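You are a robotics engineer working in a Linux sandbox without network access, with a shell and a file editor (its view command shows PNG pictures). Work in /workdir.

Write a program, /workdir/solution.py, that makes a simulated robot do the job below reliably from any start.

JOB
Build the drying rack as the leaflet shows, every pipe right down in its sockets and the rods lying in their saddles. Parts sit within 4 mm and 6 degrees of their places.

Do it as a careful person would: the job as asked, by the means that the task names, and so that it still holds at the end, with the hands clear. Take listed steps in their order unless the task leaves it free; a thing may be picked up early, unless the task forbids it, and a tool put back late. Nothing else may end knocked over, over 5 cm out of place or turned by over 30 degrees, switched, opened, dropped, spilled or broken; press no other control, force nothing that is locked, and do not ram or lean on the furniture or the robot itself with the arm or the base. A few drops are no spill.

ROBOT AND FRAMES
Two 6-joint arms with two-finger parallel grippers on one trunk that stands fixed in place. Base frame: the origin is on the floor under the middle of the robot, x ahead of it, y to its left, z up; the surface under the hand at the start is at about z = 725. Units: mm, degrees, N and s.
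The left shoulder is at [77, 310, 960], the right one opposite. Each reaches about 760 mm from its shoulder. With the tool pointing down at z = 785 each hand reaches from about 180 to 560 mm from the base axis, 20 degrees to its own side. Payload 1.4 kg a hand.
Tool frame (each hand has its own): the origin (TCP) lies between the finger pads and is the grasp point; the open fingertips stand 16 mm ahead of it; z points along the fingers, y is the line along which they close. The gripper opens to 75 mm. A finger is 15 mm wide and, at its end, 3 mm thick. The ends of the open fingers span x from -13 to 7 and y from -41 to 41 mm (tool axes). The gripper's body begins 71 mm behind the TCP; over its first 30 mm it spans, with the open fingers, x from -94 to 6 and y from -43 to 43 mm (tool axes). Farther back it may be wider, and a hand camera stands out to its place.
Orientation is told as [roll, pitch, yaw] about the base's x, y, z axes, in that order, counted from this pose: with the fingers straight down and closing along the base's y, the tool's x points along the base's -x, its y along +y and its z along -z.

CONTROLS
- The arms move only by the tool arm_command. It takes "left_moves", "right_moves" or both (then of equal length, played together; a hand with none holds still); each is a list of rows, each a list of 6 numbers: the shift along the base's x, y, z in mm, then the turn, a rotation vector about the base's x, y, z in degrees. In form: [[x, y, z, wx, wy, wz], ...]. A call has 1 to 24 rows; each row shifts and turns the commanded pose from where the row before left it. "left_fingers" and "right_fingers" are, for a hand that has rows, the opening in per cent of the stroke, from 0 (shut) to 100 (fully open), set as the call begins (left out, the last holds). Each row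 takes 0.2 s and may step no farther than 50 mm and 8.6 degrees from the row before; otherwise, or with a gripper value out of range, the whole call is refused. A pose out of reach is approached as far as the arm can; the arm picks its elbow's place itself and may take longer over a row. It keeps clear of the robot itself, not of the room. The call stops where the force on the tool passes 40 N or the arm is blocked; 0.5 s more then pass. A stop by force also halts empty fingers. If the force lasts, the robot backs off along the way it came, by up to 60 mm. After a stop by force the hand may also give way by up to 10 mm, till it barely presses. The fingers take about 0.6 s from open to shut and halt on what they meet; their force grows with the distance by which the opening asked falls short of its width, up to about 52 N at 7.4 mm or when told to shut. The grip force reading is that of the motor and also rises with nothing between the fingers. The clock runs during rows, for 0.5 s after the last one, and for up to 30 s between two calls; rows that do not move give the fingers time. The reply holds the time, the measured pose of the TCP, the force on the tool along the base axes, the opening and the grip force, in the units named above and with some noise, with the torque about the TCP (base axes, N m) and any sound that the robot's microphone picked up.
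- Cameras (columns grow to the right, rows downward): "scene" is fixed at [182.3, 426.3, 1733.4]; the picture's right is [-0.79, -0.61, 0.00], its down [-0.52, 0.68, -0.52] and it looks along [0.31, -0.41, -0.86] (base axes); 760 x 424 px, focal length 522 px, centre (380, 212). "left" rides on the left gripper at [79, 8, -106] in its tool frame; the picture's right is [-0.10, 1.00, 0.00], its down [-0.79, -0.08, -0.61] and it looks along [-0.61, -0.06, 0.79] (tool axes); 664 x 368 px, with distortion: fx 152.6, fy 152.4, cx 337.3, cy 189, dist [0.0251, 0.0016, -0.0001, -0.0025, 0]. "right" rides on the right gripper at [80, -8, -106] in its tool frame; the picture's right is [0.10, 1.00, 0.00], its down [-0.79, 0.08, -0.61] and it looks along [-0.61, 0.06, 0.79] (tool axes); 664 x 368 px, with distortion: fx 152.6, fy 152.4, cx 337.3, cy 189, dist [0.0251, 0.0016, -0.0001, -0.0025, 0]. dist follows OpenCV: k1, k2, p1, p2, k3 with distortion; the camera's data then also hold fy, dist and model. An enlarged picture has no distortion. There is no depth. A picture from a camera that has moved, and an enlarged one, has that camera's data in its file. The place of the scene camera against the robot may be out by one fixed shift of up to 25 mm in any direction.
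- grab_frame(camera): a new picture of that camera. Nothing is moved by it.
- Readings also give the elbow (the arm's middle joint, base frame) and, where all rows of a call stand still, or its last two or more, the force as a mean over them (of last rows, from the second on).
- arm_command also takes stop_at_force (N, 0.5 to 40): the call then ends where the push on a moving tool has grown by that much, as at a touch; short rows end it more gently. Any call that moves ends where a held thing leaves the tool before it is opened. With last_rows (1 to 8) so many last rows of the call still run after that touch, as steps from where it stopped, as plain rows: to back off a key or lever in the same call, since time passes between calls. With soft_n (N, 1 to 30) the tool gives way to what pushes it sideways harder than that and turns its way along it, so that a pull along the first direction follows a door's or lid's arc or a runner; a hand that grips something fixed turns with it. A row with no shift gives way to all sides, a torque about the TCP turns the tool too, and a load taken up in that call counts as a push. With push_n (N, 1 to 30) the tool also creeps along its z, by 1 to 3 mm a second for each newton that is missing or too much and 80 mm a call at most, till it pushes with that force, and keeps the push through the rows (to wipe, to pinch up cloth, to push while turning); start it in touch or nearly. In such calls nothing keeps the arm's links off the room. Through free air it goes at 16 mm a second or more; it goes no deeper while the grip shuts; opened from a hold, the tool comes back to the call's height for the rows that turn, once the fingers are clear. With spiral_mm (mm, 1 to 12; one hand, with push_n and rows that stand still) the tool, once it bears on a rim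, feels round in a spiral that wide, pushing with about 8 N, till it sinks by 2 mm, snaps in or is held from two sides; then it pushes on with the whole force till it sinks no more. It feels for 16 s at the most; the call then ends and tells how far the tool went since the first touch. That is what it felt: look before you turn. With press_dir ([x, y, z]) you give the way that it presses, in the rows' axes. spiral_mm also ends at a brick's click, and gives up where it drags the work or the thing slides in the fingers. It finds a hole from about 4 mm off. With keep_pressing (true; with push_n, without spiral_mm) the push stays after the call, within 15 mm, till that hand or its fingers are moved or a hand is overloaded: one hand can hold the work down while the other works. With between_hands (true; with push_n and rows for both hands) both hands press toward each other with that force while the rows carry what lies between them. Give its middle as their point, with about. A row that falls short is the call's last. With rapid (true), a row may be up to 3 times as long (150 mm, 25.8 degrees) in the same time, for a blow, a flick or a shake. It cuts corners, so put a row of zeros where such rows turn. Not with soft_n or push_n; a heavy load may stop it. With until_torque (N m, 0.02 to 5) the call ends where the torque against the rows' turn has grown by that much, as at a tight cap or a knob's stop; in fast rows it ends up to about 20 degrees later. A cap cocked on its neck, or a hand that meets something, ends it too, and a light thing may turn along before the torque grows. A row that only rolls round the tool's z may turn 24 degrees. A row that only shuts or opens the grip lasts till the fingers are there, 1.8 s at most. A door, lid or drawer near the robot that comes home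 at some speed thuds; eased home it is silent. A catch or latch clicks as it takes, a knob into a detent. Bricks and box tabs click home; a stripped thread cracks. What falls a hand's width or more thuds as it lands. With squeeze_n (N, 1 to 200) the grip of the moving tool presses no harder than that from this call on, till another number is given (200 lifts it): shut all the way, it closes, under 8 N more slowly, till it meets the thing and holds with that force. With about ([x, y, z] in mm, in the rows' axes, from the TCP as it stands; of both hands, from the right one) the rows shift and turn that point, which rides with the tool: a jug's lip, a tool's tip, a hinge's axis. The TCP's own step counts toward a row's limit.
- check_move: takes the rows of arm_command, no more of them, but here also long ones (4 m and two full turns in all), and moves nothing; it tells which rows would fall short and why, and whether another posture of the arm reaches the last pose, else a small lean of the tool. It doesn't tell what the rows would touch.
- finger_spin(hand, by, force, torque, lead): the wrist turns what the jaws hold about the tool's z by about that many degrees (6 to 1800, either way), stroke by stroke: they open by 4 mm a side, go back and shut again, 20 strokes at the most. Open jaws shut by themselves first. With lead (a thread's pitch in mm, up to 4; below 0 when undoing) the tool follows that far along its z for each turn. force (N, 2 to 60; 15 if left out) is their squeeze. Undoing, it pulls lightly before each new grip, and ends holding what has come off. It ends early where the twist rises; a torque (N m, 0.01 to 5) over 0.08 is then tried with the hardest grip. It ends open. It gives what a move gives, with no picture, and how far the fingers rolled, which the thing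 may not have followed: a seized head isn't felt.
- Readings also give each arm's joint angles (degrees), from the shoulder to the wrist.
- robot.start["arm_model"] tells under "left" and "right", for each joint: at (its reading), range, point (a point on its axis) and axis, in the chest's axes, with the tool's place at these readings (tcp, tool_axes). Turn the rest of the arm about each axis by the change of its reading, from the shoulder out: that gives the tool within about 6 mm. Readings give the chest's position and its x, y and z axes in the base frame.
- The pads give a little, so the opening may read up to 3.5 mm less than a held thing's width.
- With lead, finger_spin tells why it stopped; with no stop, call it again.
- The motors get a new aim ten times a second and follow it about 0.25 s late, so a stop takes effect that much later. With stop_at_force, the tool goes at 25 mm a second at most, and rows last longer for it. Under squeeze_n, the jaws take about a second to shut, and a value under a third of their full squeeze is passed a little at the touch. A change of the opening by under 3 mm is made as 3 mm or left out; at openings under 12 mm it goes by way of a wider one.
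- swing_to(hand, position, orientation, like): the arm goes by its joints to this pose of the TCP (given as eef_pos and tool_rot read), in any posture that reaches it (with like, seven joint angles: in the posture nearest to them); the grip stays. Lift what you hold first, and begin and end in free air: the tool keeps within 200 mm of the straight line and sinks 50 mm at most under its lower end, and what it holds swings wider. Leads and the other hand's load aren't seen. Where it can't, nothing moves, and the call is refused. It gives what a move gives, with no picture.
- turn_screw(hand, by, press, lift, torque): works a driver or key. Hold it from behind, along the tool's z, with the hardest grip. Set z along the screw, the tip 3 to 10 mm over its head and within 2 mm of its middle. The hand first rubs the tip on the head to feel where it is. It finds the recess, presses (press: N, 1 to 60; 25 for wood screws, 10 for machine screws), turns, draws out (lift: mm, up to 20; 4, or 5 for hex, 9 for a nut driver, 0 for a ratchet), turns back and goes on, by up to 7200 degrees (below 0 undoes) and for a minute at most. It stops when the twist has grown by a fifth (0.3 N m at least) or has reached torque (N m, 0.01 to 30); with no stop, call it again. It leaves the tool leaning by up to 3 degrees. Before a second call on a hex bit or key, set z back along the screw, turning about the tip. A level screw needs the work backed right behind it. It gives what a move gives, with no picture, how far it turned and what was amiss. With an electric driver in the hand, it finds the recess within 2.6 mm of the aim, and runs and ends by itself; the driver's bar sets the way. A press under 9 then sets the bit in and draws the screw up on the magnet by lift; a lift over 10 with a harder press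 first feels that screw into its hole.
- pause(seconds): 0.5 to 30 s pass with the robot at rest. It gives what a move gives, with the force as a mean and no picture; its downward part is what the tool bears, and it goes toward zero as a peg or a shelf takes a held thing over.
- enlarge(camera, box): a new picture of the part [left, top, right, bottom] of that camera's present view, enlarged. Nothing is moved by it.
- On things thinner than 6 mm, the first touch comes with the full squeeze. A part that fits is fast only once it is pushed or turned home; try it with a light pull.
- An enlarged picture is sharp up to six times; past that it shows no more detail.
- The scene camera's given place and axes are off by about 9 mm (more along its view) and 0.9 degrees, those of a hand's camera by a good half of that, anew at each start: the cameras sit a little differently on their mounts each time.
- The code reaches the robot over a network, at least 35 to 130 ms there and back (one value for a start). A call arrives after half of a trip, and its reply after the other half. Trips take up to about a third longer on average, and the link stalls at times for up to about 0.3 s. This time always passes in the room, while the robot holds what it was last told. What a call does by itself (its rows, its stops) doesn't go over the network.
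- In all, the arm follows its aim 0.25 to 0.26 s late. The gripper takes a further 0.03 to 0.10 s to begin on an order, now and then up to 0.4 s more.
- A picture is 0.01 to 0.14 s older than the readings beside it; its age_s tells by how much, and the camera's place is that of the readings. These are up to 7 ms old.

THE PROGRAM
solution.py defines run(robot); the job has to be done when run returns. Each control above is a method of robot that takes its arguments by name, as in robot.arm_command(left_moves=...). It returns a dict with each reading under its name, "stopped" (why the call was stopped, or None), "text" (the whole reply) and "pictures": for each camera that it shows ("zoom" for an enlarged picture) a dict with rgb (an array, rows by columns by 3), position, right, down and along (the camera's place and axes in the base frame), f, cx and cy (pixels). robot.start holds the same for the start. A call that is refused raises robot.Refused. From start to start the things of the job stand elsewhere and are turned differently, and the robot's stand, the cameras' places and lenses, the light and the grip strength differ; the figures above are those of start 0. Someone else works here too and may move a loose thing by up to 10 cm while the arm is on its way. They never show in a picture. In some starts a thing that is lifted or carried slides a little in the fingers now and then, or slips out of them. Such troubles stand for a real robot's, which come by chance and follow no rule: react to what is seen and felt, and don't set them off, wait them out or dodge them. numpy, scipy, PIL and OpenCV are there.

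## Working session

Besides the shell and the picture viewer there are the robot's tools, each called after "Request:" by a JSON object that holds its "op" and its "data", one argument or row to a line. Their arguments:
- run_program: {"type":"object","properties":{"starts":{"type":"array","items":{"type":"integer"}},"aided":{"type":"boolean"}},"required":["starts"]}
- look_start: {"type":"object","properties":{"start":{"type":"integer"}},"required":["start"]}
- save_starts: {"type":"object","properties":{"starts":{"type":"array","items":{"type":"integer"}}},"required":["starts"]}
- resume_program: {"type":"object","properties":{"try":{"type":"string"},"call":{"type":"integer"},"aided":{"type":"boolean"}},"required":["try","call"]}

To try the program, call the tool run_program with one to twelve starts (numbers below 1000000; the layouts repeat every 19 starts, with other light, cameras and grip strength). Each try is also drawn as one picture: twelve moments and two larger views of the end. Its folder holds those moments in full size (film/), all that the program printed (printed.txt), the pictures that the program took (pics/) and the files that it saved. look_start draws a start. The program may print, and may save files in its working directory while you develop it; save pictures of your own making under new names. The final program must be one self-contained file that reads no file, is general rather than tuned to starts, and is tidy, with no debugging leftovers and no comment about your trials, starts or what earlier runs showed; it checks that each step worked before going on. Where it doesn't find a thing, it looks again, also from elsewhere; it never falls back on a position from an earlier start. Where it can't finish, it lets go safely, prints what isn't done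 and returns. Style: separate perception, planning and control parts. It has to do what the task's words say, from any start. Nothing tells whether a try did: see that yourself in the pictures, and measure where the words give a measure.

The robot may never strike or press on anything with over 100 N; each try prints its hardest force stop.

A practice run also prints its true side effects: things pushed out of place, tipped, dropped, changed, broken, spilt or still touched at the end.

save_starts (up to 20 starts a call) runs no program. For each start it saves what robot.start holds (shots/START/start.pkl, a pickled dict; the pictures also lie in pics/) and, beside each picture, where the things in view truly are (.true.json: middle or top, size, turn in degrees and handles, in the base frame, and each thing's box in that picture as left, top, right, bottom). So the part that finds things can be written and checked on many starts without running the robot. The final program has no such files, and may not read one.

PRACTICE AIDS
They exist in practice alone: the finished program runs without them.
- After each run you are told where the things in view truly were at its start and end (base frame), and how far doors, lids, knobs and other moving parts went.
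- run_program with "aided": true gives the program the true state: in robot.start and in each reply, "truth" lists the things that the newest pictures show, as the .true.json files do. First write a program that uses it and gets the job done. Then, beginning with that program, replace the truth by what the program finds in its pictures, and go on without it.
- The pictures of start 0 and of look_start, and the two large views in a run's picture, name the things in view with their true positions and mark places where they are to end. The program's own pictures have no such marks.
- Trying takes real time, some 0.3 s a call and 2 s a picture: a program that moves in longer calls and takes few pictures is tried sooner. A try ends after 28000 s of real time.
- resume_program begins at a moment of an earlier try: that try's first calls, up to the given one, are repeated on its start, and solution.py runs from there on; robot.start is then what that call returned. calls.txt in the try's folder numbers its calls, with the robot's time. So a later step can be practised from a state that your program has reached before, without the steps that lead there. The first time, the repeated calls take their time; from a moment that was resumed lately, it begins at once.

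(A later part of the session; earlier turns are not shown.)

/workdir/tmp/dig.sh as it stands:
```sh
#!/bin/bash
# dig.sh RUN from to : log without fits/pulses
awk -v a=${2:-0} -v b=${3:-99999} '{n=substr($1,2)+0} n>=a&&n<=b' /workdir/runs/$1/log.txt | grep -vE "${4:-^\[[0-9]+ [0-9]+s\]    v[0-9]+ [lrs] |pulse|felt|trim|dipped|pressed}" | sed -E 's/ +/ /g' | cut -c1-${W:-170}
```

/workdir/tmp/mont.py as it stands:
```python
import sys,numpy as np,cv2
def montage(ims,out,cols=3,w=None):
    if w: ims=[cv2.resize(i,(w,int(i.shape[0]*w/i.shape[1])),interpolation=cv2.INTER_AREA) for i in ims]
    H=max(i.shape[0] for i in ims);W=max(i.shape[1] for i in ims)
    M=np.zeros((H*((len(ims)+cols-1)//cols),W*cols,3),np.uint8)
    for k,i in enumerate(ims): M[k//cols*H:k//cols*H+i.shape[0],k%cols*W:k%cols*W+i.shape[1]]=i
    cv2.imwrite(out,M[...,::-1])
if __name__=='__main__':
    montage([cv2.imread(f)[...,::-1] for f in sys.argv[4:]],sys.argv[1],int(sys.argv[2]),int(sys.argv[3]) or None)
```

```bash
cd /workdir; W=200 tmp/dig.sh 031_start278 0 107 'pulse|felt|trim|dipped|pressed|fingers|base|long pipe|short pipe|rod#|tee' | head -70; cat src/g_eyes.py | sed -n 95,246p
```

```text
[1 0s] SURVEY ()
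[2 0s] v2 NEW trial s0.73 w0.72 [558. 129.2 726.2]
[3 0s] v3 s f1534 block s0.98 w0.98 n26 sh0.65 z0.4 d[-0.6 -1.4 1.3 0. -0. 0. ]
[4 0s] v4 NEW elbow rail#20 s0.53 w0.40 [ 562.4 -494. 748.2]
[13 36s] v9 l f294 block s0.94 w0.91 n22 sh0.65 z0.7 d[ 0. -0.5 -0.4 -0. 0. 0. ]
[22 59s] v14 r f278 elbow rail#20 s0.64 w0.54 n120 sh1.00 z0.4 d[-0.2 -0.2 0.5 0.1 -0.2 -0. ]
[24 64s] v15 r f277 elbow rail#20 s0.64 w0.56 n110 sh1.00 z1.3 d[ 0.5 0.6 -0.4 0.1 -0. 0. ]
[26 69s] v16 r f277 elbow rail#20 s0.60 w0.48 n93 sh0.87 z0.7 d[-0.1 0.3 -0.3 0. -0. -0. ]
[29 81s] v17 l f286 block s0.96 w0.96 n15 sh0.44 z0.5 d[-0. -0.4 -0.2 -0. -0. 0. ]
[31 86s] v18 l f303 block s0.92 w0.92 n22 sh0.65 z0.3 d[ 0. -0.1 0.1 0. -0. 0. ]
[34 97s] v19 r f286 block s0.99 w0.99 n13 sh0.38 z0.1 d[-0.1 -0. 0.1 0. 0. 0. ]
[36 102s] v20 r f302 block s0.99 w0.99 n19 sh0.56 z0.2 d[-0.3 -0.1 0.2 0. 0. 0. ]
[39 112s] v21 l f281 block s0.88 w0.88 n19 sh0.56 z2.2 d[-5.2 1. -4.8 0.4 0.5 -0.1]
[41 116s] v22 l f291 block s0.97 w0.96 n21 sh0.62 z0.6 d[-0.5 0.7 0.4 -0.1 0. -0. ]
[44 124s] v23 r f282 elbow rail#20 s0.50 w0.48 n69 sh0.71 z0.5 d[-0.3 -0.2 0.3 0. 0. -0. ]
[44 124s] v23 r f282 elbow rail#20? s0.50 w0.48 n70 sh0.72 z0.1 d[-0.1 -0.5 0. 0. 0. 0.2]
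[46 130s] v24 r f292 elbow rail#20 s0.65 w0.59 n72 sh0.75 z0.2 d[-0. -0.1 0.1 -0. 0. -0. ]
[54 150s] v27 r f292 elbow rail#20 s0.62 w0.58 n85 sh0.79 z0.3 d[ 0.3 0. 0. 0. -0. 0. ]
[56 154s] v28 r f284 elbow rail#20 s0.68 w0.59 n103 sh1.00 z0.5 d[ 0.2 0.1 0.3 0. -0.1 0. ]
[56 154s] SEARCH elbow rail [ 526. -101.6 725. ]
[58 159s] v29 r f293 block s0.99 w0.99 n21 sh0.62 z0.3 d[-0.3 -0.2 0.1 -0. 0. 0. ]
[59 159s] v30 s f1287 elbow rail#20 s0.55 w0.46 n52 sh0.40 z0.3 d[-0.2 -0.1 0.5 -0. -0. 0. ]
[59 159s] v30 s f1287 elbow rail#20? s0.55 w0.46 n53 sh0.41 z0.2 d[-0. 0.2 0.3 -0. -0.1 -0.1]
[61 177s] v31 r f240 block s0.97 w0.96 n23 sh0.68 z0.8 d[-0.5 0.3 0.8 0.1 -0. 0. ]
[63 188s] v32 r f276 block s0.97 w0.97 n11 sh0.32 z0.2 d[-0.1 -0.1 0.2 0. -0. 0. ]
[63 188s] CONFIRM? elbow rail#24 [ 358.3 -553.2 752.1] [0.2 1. 0. ]
[65 198s] v33 r f316 elbow rail#24 s0.13 w0.12 n190 sh1.00 z0.5 d[ 1. 4. 0.6 -0.4 0.9 -0.5]
[67 203s] v34 r f305 elbow rail#24 s0.18 w0.07 n169 sh1.00 z3.4 d[ -0.3 -16. -6.7 -5.4 3.7 10.6]
[67 203s] FORGET elbow rail#24 [ 358.3 -553.2 752.1]
[67 203s] CONFIRMED False [ 358.3 -553.2 752.1] [0.2 1. 0. ] [ 1. -0.2 -0. ]
[69 208s] v35 r f225 elbow rail#20 s0.31 w0.20 n50 sh0.51 z0.2 d[-0. -0. -0.2 0. -0. -0. ]
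[69 208s] v35 r f225 elbow rail#20? s0.32 w0.17 n49 sh0.50 z0.6 d[ 0.9 -3.5 0.1 -0.1 0. 2.1]
[71 217s] v36 r f285 block s0.88 w0.88 n19 sh0.56 z0.1 d[-0.1 -0. 0.2 0. -0. -0. ]
[71 217s] v36 r f285 elbow rail#20 s0.19 w0.19 n23 sh0.25 z0.1 d[-0. -0. 0. -0. 0. -0.]
[74 232s] v37 l f227 block s0.89 w0.89 n22 sh0.65 z0.3 d[-0. -0.2 -0.1 0. -0. 0. ]
[77 248s] v38 r f251 elbow rail#20 s0.54 w0.46 n103 sh1.00 z0.4 d[ 0.1 -0.2 0.1 -0. -0. -0. ]
[77 248s] v38 r f251 elbow rail#20? s0.55 w0.48 n103 sh1.00 z0.1 d[ 0.2 -0.4 -0.1 0. 0. -0.2]
[80 263s] v39 l f278 block s0.97 w0.97 n14 sh0.41 z0.2 d[-0.2 0. 0.1 -0. 0. 0. ]
[83 277s] v40 r f273 elbow rail#20 s0.52 w0.49 n83 sh0.86 z0.4 d[-0.2 -0.2 -0. -0. 0. -0. ]
[83 277s] v40 r f273 elbow rail#20? s0.52 w0.49 n83 sh0.86 z0.1 d[-0.4 -0.4 -0. -0.1 -0. -0.3]
[85 287s] v41 r f301 elbow rail#20 s0.57 w0.57 n95 sh1.00 z0.4 d[ 0.3 -0.1 -0.2 0.1 -0.1 -0. ]
[85 287s] v41 r f301 elbow rail#20? s0.59 w0.58 n95 sh1.00 z0.2 d[ 0.3 -0.1 -0.2 0.1 -0. -0.2]
[88 299s] v42 l f221 block s0.98 w0.98 n22 sh0.65 z1.1 d[-2.1 0.8 -1.2 0.1 0.2 -0.1]
[91 311s] v43 r f285 elbow rail#20 s0.55 w0.50 n100 sh0.93 z0.2 d[ 0. -0. 0.2 -0. -0. 0. ]
[91 311s] v43 r f285 elbow rail#20? s0.58 w0.54 n99 sh0.92 z0.1 d[ 0.3 0. 0.2 -0. -0. 0.2]
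[94 321s] v44 l f272 block s0.90 w0.90 n19 sh0.56 z1.4 d[-3.1 0.6 -2.6 0.2 0.3 -0.1]
[96 332s] v45 l f234 block s0.13 w0.13 n10 sh0.29 z0.2 d[-0.3 -0.4 0.2 -0. 0. -0. ]
[96 332s] CONFIRM? elbow rail#24 [342.3 683.9 754.7] [-0. 1. -0.]
[98 340s] v46 l f293 elbow rail#24 s0.22 w0.06 n167 sh1.00 z2.3 d[ 4.6 -20.2 18.4 -1.1 -1.2 -0.5]
[100 344s] v47 l f277 elbow rail#24 s0.23 w0.05 n158 sh1.00 z2.2 d[ 1.5 -11.3 13.6 0.5 6.8 -0. ]
[100 344s] FORGET elbow rail#24 [342.3 683.9 754.7]
[100 344s] CONFIRMED False [342.3 683.9 754.7] [-0. 1. -0.] [1. 0. 0.]
[102 347s] CONFIRM? elbow rail#24 [228.5 71.6 753.5] [ 0.2 -1. 0.1]
[104 358s] v49 l f289 elbow rail#24 s0.16 w0.14 n147 sh1.00 z1.3 d[ -1.7 -12.6 -4.5 0.6 -0.6 -0.3]
[107 367s] v50 l f269 elbow rail#24 s0.18 w0.16 n123 sh1.00 z2.3 d[ 5.7 -25.3 -11.9 -0.2 -0.2 -2.2]
[107 367s] FORGET elbow rail#24 [228.5 71.6 753.5]
[107 367s] CONFIRMED False [228.5 71.6 753.5] [ 0.2 -1. 0.1] [-1. -0.2 -0. ]
 File "solution.py", line 2537, in run
 else: _run(_W[0])
 ~~~~^^^^^^^
 File "solution.py", line 2437, in run
 Job(robot).run()
 ~~~~~~~~~~~~~~^^
 File "solution.py", line 2428, in run
 self.build()
 ~~~~~~~~~~^^
 File "solution.py", line 2405, in build
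 self.fetch(step)
 ~~~~~~~~~~^^^^^^
 File "solution.py", line 2458, in g
        for shape, T, margin in self.blockers(name, self.world.things):
            clear &= ~shape.hides(inv(T)[:3, 3], apply(inv(camera @ T), points), margin)
        return clear.mean()

    def see_fingers(self, side):
        """Finds how a hand's camera sits, from the outline of its fingers."""
        fingers = self.world.hands[side].fingers
        fingers.shape = finger_outline(fingers.parent.width)
        fit = self.fit(self.take(side, apply(fingers.pose(), fingers.shape.corners)), fingers)
        if fit.good(0.5):
            self.accept(fit, fingers)
        return fit.good(0.5)


# ======================================================================================
# Perception 4: searching pictures for things whose places are not known.
# ======================================================================================

class Finder:
    def __init__(self, eyes):
        self.eyes, self.world = eyes, eyes.world

    def scan(self, name, points, kinds=()):
        """Checks all that is known in a new picture of the points, and searches it for the base and for parts of these
        kinds as the kit is laid out. Returns the picture."""
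        world, picture = self.world, self.eyes.take(name, points)
        if world.base is None or self.eyes.locate(picture, world.base) is False:
            self.find_base(picture)
        if world.base:
            unseen = self.unseen(picture, [world.block] * bool(world.block) + world.loose())
            for body in unseen if name in world.hands else []:   # from afar, the trunk or a wall may be in the way
                world.forget(body)
            if world.block is None and (LONG in kinds or SHORT in kinds):
                self.find_block(picture)
            self.find_laid_out(picture, [kind for kind in kinds if kind not in (LONG, SHORT)])
        return picture

    def unseen(self, picture, bodies):
        """Locates these bodies anew; returns those that should be plain to see and are not."""
        return [body for body in bodies if self.eyes.locate(picture, body, 0.33) is False]

    def trials(self, picture, shape, poses, root):
        """Fits of a shape at each of the poses; each with that pose and a spread that lets it lie anywhere."""
        anywhere = np.hstack([root, spread((300, 300, 0), (0, 0, 30))])
        return [(self.trial(picture, shape, T, root), T, anywhere) for T in poses]

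    def sweep(self, picture, height, tolerance):
        return Sweep(picture, self.world.cameras[picture.name].pose(), height, tolerance)

    def trial(self, picture, shape, T, root):
        body = self.world.new(shape, T, root)
        fit = self.eyes.fit(picture, body)
        self.world.forget(body)
        return fit

    def best_trial(self, picture, shape, period):
        poses = self.sweep(picture, TABLE, 8).poses(shape, np.eye(4), period, WORK_AREA, 3)
        trials = self.trials(picture, shape, poses, spread((12, 12, 0), (0, 0, 3)))
        return max([t for t in trials if t[0].good(0.55) and t[0].share > 0.45], key=lambda t: t[0].score, default=None)

    def find_base(self, picture):
        world, base = self.world, self.world.base
        things, world.things = world.things, [b for b in world.things if not base or base not in (b, b.parent)]
        found, world.things = self.best_trial(picture, BASE, np.pi), things
        if found:
            fit, T, root = found
            if base is None:
                base = world.base = world.new(BASE, T, root)
            if T[:3, 0] @ base.T[:3, 0] < 0:
                T, fit.T = [X @ pose(R=rot(EZ * np.pi)) for X in (T, fit.T)]
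            world.put(base, None, T, root)
            self.eyes.accept(fit, base)

    def find_block(self, picture):
        """Searches for the block with its pipes, and takes each pipe to be on its peg until a picture denies it."""
        world, found = self.world, self.best_trial(picture, FULL_BLOCK, 2 * np.pi)
        if found:
            fit, T, root = found
            block = world.new(BLOCK, T, root)
            self.eyes.accept(fit, block)
            pipes = [world.new(kind.shape, peg, spread((0.7, 0.7, 0.5), (0.7, 0.7, 0)), block, kind)
                     for kind, peg in PEGS if not world.overlapped(kind, block.T @ peg)]
            for pipe in pipes:
                world.attach(pipe, None)
            unseen = self.unseen(picture, pipes)
            if len(unseen) < 2:
                world.block, block.holder = block, PEG_ROWS
            for body in unseen if world.block else [block] + pipes:
                world.forget(body)

    def find_laid_out(self, picture, kinds):
        """Searches a picture for more parts of these kinds, lying as the kit is laid out."""
        world, camera, trials = self.world, self.world.cameras[picture.name].pose(), []
        for kind in kinds:
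            rest, count = kind.rests[0], 4 + len(world.loose(kind))
            poses = self.sweep(picture, TABLE + rest.T[2, 3], 6).poses(kind.shape, rest.T, rest.period, WORK_AREA, count)
            poses = [T for T in poses if not world.overlapped(kind, T)]
            trials += [(*trial, kind) for trial in self.trials(picture, kind.shape, poses, spread((7, 7, 1), (1, 1, 3)))]
        for fit, T, root, kind in sorted(trials, key=lambda trial: -trial[0].merit()):
            if fit.good(0.4) and fit.share > 0.6 and fit.coloured_like(kind) and not world.overlapped(kind, camera @ fit.T):
                part = world.new(kind.shape, T, root, None, kind)
                part.holder = kind.rests[0].holder
                self.eyes.accept(fit, part)

    def stray_poses(self, picture, kind, near, places):
        """Poses that match a picture's unexplained edges: on the table or on low things, or, near a point, on the rack."""
        world, close = self.world, near[:2] + np.array([[-130], [130]])
        blockers, poses = self.eyes.blockers(picture.name, [world.base, world.block]), []
        searches = [(rest, TABLE + 10 + rest.T[2, 3], [(close, 4), (WORK_AREA, 4)]) for rest in kind.rests if rest.bare]
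        if kind in (LONG, SHORT):
            searches += [(kind.rests[-1], TABLE + 42, [(close, 3)])]
        else:
            searches += [(kind.rests[0], height, [(close, 3)]) for height in [TABLE + 50] + [T[2, 3] for T in places[:1]]]
        for rest, height, areas in searches:
            sweep = self.sweep(picture, height, 6)
            sweep.mask(blockers)
            for T in itertools.chain(*[sweep.poses(kind.shape, rest.T, rest.period, *area) for area in areas]):
                if all(np.abs((T - X)[:3] * (15, 15, 15, 1)).max() > 5 for X in poses):
                    poses.append(T)
        return poses

    def sightings(self, picture, kind, near):
        """Where a picture seems to show a stray part, best first: each a pose in the room and its spread."""
        world, camera = self.world, self.world.cameras[picture.name].pose()
        places = world.openings(kind)
        fits = [self.trial(picture, kind.shape, T, spread(4, 3)) for T in places + world.origins[kind][-1:]]
        fits += [self.trial(picture, kind.shape, T, spread((7, 7, 9), (6, 6, 3)))
                 for T in self.stray_poses(picture, kind, near, places)]
        found = []
        for fit in sorted(fits, key=lambda fit: -fit.merit() - 0.2 * fit.share):
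            T = camera @ fit.T
            sight = unit(T[:3, 3] - camera[:3, 3])
            taken = [X for X, _ in found] + [body.pose() for body in world.things if body.kind is kind]
            if (fit.shows(kind, 0.9) and not world.overlapped(kind, shifted(T, EZ * 4))
                    and all(np.linalg.norm(cross((T - X)[:3, 3], sight)) > 10 for X in taken)):
                found.append((T, np.c_[spread(4, 4), np.r_[sight * 14, 0, 0, 0]]))
        return found

    def witness(self, name, part):
        """How well a new picture shows a part that may be a mere likeness: 2 clearly, 1 faintly, 0 not; None if hidden."""
        kind, picture = part.kind, self.eyes.take(name, square(part.pose()[:3, 3], part.kind.half + 60))
        self.eyes.locate(picture, self.world.base)
        fit = self.eyes.fit(picture, part)
        if fit.count < 25 or fit.share < 0.4:
            return None
        faint = fit.good(0.33) and fit.merit() > 0.76 * kind.merit and (not kind.spins or fit.coloured_like(kind, 1))
        if not faint:
            return 0
        self.eyes.accept(fit, part)
        return 0 if self.world.overlapped(kind, shifted(part.pose(), EZ * 2), [part]) else 1 + fit.shows(kind)
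```

```bash
cd /workdir; ls runs/031_start278 | grep -E '^v0[0-5]' | tr '\n' ' '; python3 tmp/mont.py /tmp/m.jpg 4 480 $(for i in 001 006 007 008 009 010 011 012 013 014 015 016 017 018 019 020 021 022 023 024; do echo runs/031_start278/v$i.jpg; done); grep -h SURVEYED runs/0*_start{240,221,202,12,278,297}/log.txt 2>/dev/null | grep -o "elbow rail#[0-9]*', [0-9, -]*\|ends.*" 
```

```text
v001.jpg v002.jpg v003.jpg v004.jpg v005.jpg v006.jpg v007.jpg v008.jpg v009.jpg v010.jpg v011.jpg v012.jpg v013.jpg v014.jpg v015.jpg v016.jpg v017.jpg v018.jpg v019.jpg v020.jpg v021.jpg v022.jpg v023.jpg v024.jpg v025.jpg v026.jpg v027.jpg v028.jpg v029.jpg v030.jpg v031.jpg v032.jpg v033.jpg v034.jpg v035.jpg v036.jpg v037.jpg v038.jpg v039.jpg v040.jpg v041.jpg v042.jpg v043.jpg v044.jpg v045.jpg v046.jpg v047.jpg v048.jpg v049.jpg v050.jpg v051.jpg v052.jpg v053.jpg v054.jpg v055.jpg v056.jpg v057.jpg v058.jpg v059.jpg elbow rail#20', 4, 538, -621, 748
elbow rail#19', 2, 568, -483, 747
ends -735.9889097555224 796.9874702877233
elbow rail#19', 6, 567, -483, 748
ends -736.3539152231367 797.13604365182
elbow rail#19', 5, 567, -483, 748
elbow rail#24', 2, 538, -622, 747
ends -736.0555678665886 796.9532920675044
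elbow rail#24', 7, 566, -483, 747
elbow rail#19', 2, 537, -622, 747
ends -627.9 797.9443568454329
elbow rail#20', 8, 567, -483, 748
ends -560.6 798.1315480939568
elbow rail#19', 6, 566, -483, 748
ends -735.1072357310549 796.9942165012487
```

View /tmp/m.jpg

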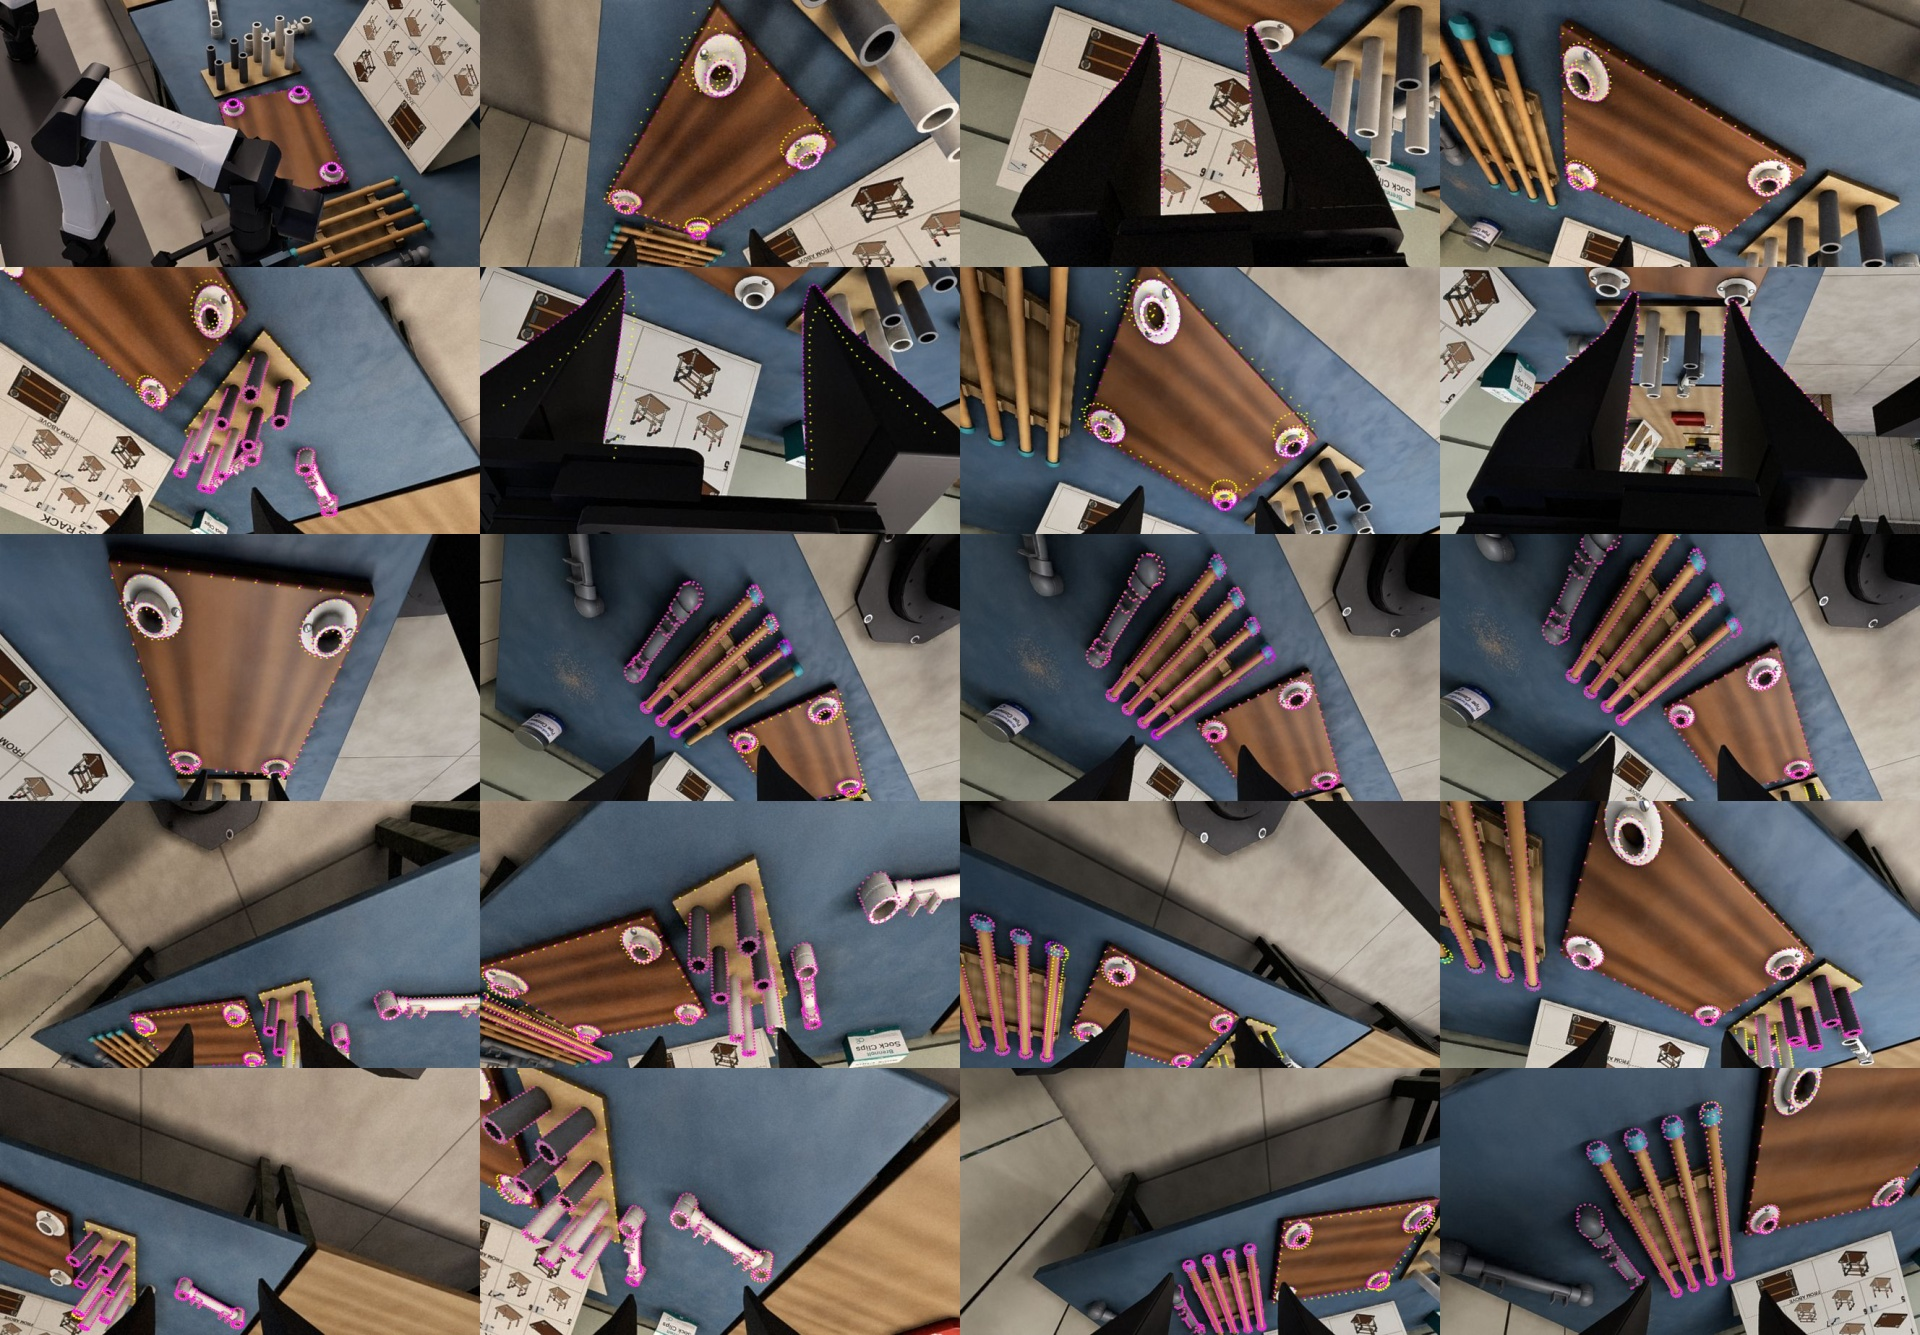

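```bash
cd /workdir; sed -n 165,265p src/f_world.py; grep -n "WORK_AREA =" -B1 -A2 src/*.py; sed -n 262,333p src/e_vision.py; python3 tmp/mont.py /tmp/m.jpg 3 640 $(for i in 024 025 026 027 028 041; do echo runs/031_start278/v$i.jpg; done) $(for i in 023 024 025 026 027 028; do echo runs/031_start297/v$i.jpg; done)
```

```text
            return np.hstack([slides, about(turns, -body.T[:3, 3])])
        if body.parent:
            return np.hstack([spread((2.5, 2.5, 0.4), 2.2), about(spread(0, (1.3, 1.3, 0)), -body.T[2, 3] * EZ)])
        return spread((9, 9, 1), (0.5, 0.5, 5))

    def fixtures(self):
        """The shapes and poses of what stands still. There is room beside and behind whatever lies on the table."""
        for body in self.things:
            if body.parent is None and len(body.seen_from) > 1:
                corners = apply(body.pose(), body.shape.corners)
                self.right_end = min(self.right_end, corners[:, 1].min() - 58)
                self.back_end = max(self.back_end, corners[:, 0].max() + 25)
        return self.holders + [(b.holder, b.pose()) for b in self.things if b.holder] + [
            (TRUNK, np.eye(4)), (WALL, pose(EY * self.right_end)), (BACK, pose(EX * max(self.back_end, 560)))]

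    def mark_table(self):
        """Notes that the table reaches at least as far as what lies on it."""
        for body in self.things:
            if body.parent is None and len(body.seen_from) > 1:
                corners = apply(body.pose(), body.shape.corners * 0.8)[:, :2]
                self.table_points += [(x, y, TABLE + z) for x, y in corners for z in (-99, 99)]

    def over_base(self, part):
        return bool((np.abs(apply(inv(self.base.pose()), part.pose()[:3, 3])[:2]) < BASE.high[:2]).all())

    def overlapped(self, kind, T, skip=()):
        """Whether a part at T would lie inside the table or inside something that is known, other than its sockets."""
        for X in self.openings(kind):
            if (np.abs(T - X)[:3, 3] < (6, 6, SOCKET)).all() and abs(T[:3, 2] @ X[:3, 2]) > 0.98:
                return False
        P, least = apply(T, 0.85 * kind.balls[:, :3]), 0.4 * kind.balls[:, 3]
        return P[:, 2].min() < TABLE - 8 or any((b.shape.distance(apply(inv(b.pose()), P)) < least).any()
                                                for b in self.things if b not in skip)

    def add(self, node, cov):
        n = len(self.cov)
        self.cov = np.pad(self.cov, (0, len(cov)))
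        self.cov[n:, n:] = cov
        self.nodes.append(node)
        return np.arange(n, len(self.cov))

    @staticmethod
    def relative(frame, body):
        """The pose of body in frame (None is the room), and the Jacobian of its nudges."""
        if frame is None:
            return body.pose(), body.jacobian()
        F, B = frame.pose(), body.pose()
        return inv(F) @ B, both(F[:3, :3].T) @ (body.jacobian() - lever_matrix(B[:3, 3] - F[:3, 3]) @ frame.jacobian())

    def prior(self, frame, body):
        T, H = self.relative(frame, body)
        return T, H @ self.cov @ H.T

    def observe(self, frame, body, T, info, pull=0):
        """Takes in that body was found at T in frame, with this information matrix and left-over gradient."""
        x = np.zeros(len(self.cov))
        for _ in range(3):
            guess, H = self.relative(frame, body)
            PH = self.cov @ H.T
            gain = PH @ np.linalg.inv(np.eye(6) + info @ H @ PH)
            step = gain @ (info @ (difference(T, guess) + H @ x) + pull) - x
            for node in self.nodes:
                node.correct(step[node.cells])
            x += step
        self.cov = self.cov - gain @ info @ PH.T
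        self.cov = (self.cov + self.cov.T) / 2

    def attach(self, body, parent):
        """From now on body moves with parent."""
        T, H = self.relative(parent, body)
        rows = H @ self.cov
        rows[:, body.cells] = rows @ H.T
        self.cov[body.cells], self.cov[:, body.cells] = rows, rows.T
        body.T, body.parent = T, parent
        self.unseat(body)

    def loosen(self, body, root):
        self.cov[np.ix_(body.cells, body.cells)] += root @ root.T

    def put(self, body, parent, T, root):
        """Forgets what was known of body and sets it at T in parent."""
        self.cov[body.cells], self.cov[:, body.cells] = 0, 0
        body.T, body.parent = T, parent
        self.loosen(body, root)

    def take_hold(self, hand, part):
        """The jaws have shut on a part and squared it up between them."""
        self.origins[part.kind].append(part.pose())
        T = inv(hand.pose()) @ part.pose()
        point = T[:3, 3] - T[:3, 2] * (T[:3, 3] @ T[:3, 2])
        axis = unit(T[:3, 2] * (1, 0, 1))
        R = rot(turn_between(T[:3, 2], axis))
        T = pose(point * (1, 0, 1) + R @ (T[:3, 3] - point), R @ T[:3, :3])
        turns = [np.r_[0, 0, 0, EY * 2 * DEG], np.r_[0, 0, 0, cross(EY, axis) * 0.4 * DEG]]
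        turns += [np.r_[0, 0, 0, axis * 3 * DEG]] * (not part.kind.spins)
        if part.holder:
            self.holders.append((part.holder, part.pose()))
        self.put(part, hand, T, np.hstack([spread((1.2, 0.25, 1.2), 0), about(np.array(turns).T, point - T[:3, 3])]))
        self.unseat(part)
        part.holder = None

src/c_parts.py-104-BACK = Shape(Hull([(x, y, TABLE + z) for x, z in ((0, 0), (170, 260), (500, 260), (500, 0)) for y in (-900, 900)]))
src/c_parts.py:105:WORK_AREA = np.array([(150, -700), (800, 700)])
src/c_parts.py-106-
src/c_parts.py-107-STROKE = 75.0


class Sweep:
    """A picture's edges cast onto a level plane, over which a shape can be slid and turned cheaply."""

    PITCH, LOW, SIZE = 2.0, np.array([-120.0, -960.0]), np.array([640, 1000])

    def __init__(self, picture, camera, height, tolerance):
        self.picture, self.camera, self.height = picture, camera, height
        uv, angle = picture.edge_points
        normal = np.c_[np.cos(angle), np.sin(angle), 0 * angle] @ camera[:3, :3].T
        rays = np.c_[uv - picture.centre, np.full(len(uv), picture.f)] @ camera[:3, :3].T
        down = unit(rays)[:, 2] < -0.3
        at, angle = self.cast(camera[:3, 3] + rays[down], cross(normal[down], camera[:3, 2]), normal[down])
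        inside = (at >= 0).all(1) & (at < self.SIZE).all(1)
        distances = edge_maps(at[inside], angle[inside], self.SIZE)
        self.miss = np.minimum(distances * np.float32(25 * self.PITCH / tolerance), 100).astype(np.uint8)
        self.miss[:, ~self.shown(np.stack(np.meshgrid(*map(np.arange, self.SIZE)), -1))] = 70

    def mask(self, blockers):
        """Ignores the edges of these things, each a shape, its pose in the camera's frame and a margin."""
        cells = np.stack(np.meshgrid(*[np.arange(0.5, n, 2) for n in self.SIZE]), -1)
        shown, hidden = self.shown(cells), np.zeros(cells.shape[:2], bool)
        V = apply(inv(self.camera), self.point(cells[shown]))
        for shape, T, margin in blockers:
            hidden[shown] |= shape.hides(inv(T)[:3, 3], apply(inv(T), V), margin + 2)
        self.miss[:, hidden.repeat(2, 0).repeat(2, 1)] = 70

    def point(self, cell):
        xy = self.LOW + cell * self.PITCH
        return np.concatenate([xy, np.full(xy.shape[:-1] + (1,), self.height)], -1)

    def shown(self, cells):
        V = apply(inv(self.camera), self.point(cells))
        middle = self.picture.size / 2
        return (np.abs(self.picture.project(V) - middle) < middle - 2).all(-1) & (V[..., 2] > 5)

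    def cast(self, P, tangent, inward):
        """The cells behind edge points, as seen from the camera, and the angles of the edges' normals there."""
        eye = self.camera[:3, 3]
        at, along, across = [eye[:2] + (X - eye)[:, :2] * (self.height - eye[2]) / (X - eye)[:, 2:]
                             for X in (P, P + 0.1 * tangent, P + 0.1 * inward)]
        along, across = unit(along - at), across - at
        across -= along * (along * across).sum(1, keepdims=True)
        return np.rint((at - self.LOW) / self.PITCH).astype(int), np.arctan2(across[:, 1], across[:, 0])

    def poses(self, shape, rest, period, area, count):
        """The best-matching distinct poses of a shape that is turned like rest and then by up to period about the
        vertical, with its origin in the area (low and high corner)."""
        extent = np.abs(apply(pose(R=rest[:3, :3]), shape.corners)).max(0)
        turns = [rot(EZ * yaw) @ rest[:3, :3] for yaw in np.arange(0, period + 1e-6, 8 / extent[:2].max())]
        half = int(np.clip(4 * (self.camera[2, 3] - self.height) / extent[2], 24, 70) / self.PITCH / 2) * 2
        slides = np.stack(np.meshgrid(*[np.arange(-half, half, 2)] * 2), -1).reshape(-1, 2)
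        low, high = [(np.array(corner) - self.LOW) // self.PITCH for corner in area]
        found = []
        for cell in itertools.product(*[np.arange(a + half, b + half, 2 * half, dtype=int) for a, b in zip(low, high)]):
            if self.shown(cell + slides[::7]).any():
                centre, scores = self.point(np.array(cell)), []
                for R in turns:
                    E = template(shape, tuple(np.rint(unit((self.camera[:3, 3] - centre) @ R) * 5)))
                    at, angle = self.cast(centre + E[:, :3] @ R.T, E[:, 3:6] @ R.T, E[:, 6:9] @ R.T)
                    index = (map_index(angle, E[:, 9] > 0) * self.SIZE[1] + at[:, 1]) * self.SIZE[0] + at[:, 0]
                    scores.append(self.miss.take(index[:, None] + slides @ (1, self.SIZE[0]), mode="clip").sum(0) / len(E))
                found.append(np.c_[np.min(scores, 0), self.point(cell + slides), np.argmin(scores, 0)])
        found, poses = np.vstack(found + [np.zeros((0, 5))]), []
        found = found[np.argsort(found[:, 0])]
        while len(found) and len(poses) < count and found[0, 0] < 62:
            poses.append(pose(found[0, 1:4], turns[int(found[0, 4])]))
            found = found[shape.box.distance(apply(inv(poses[-1]), found[:, 1:4]) * 1.5) > 6]
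        return poses
```

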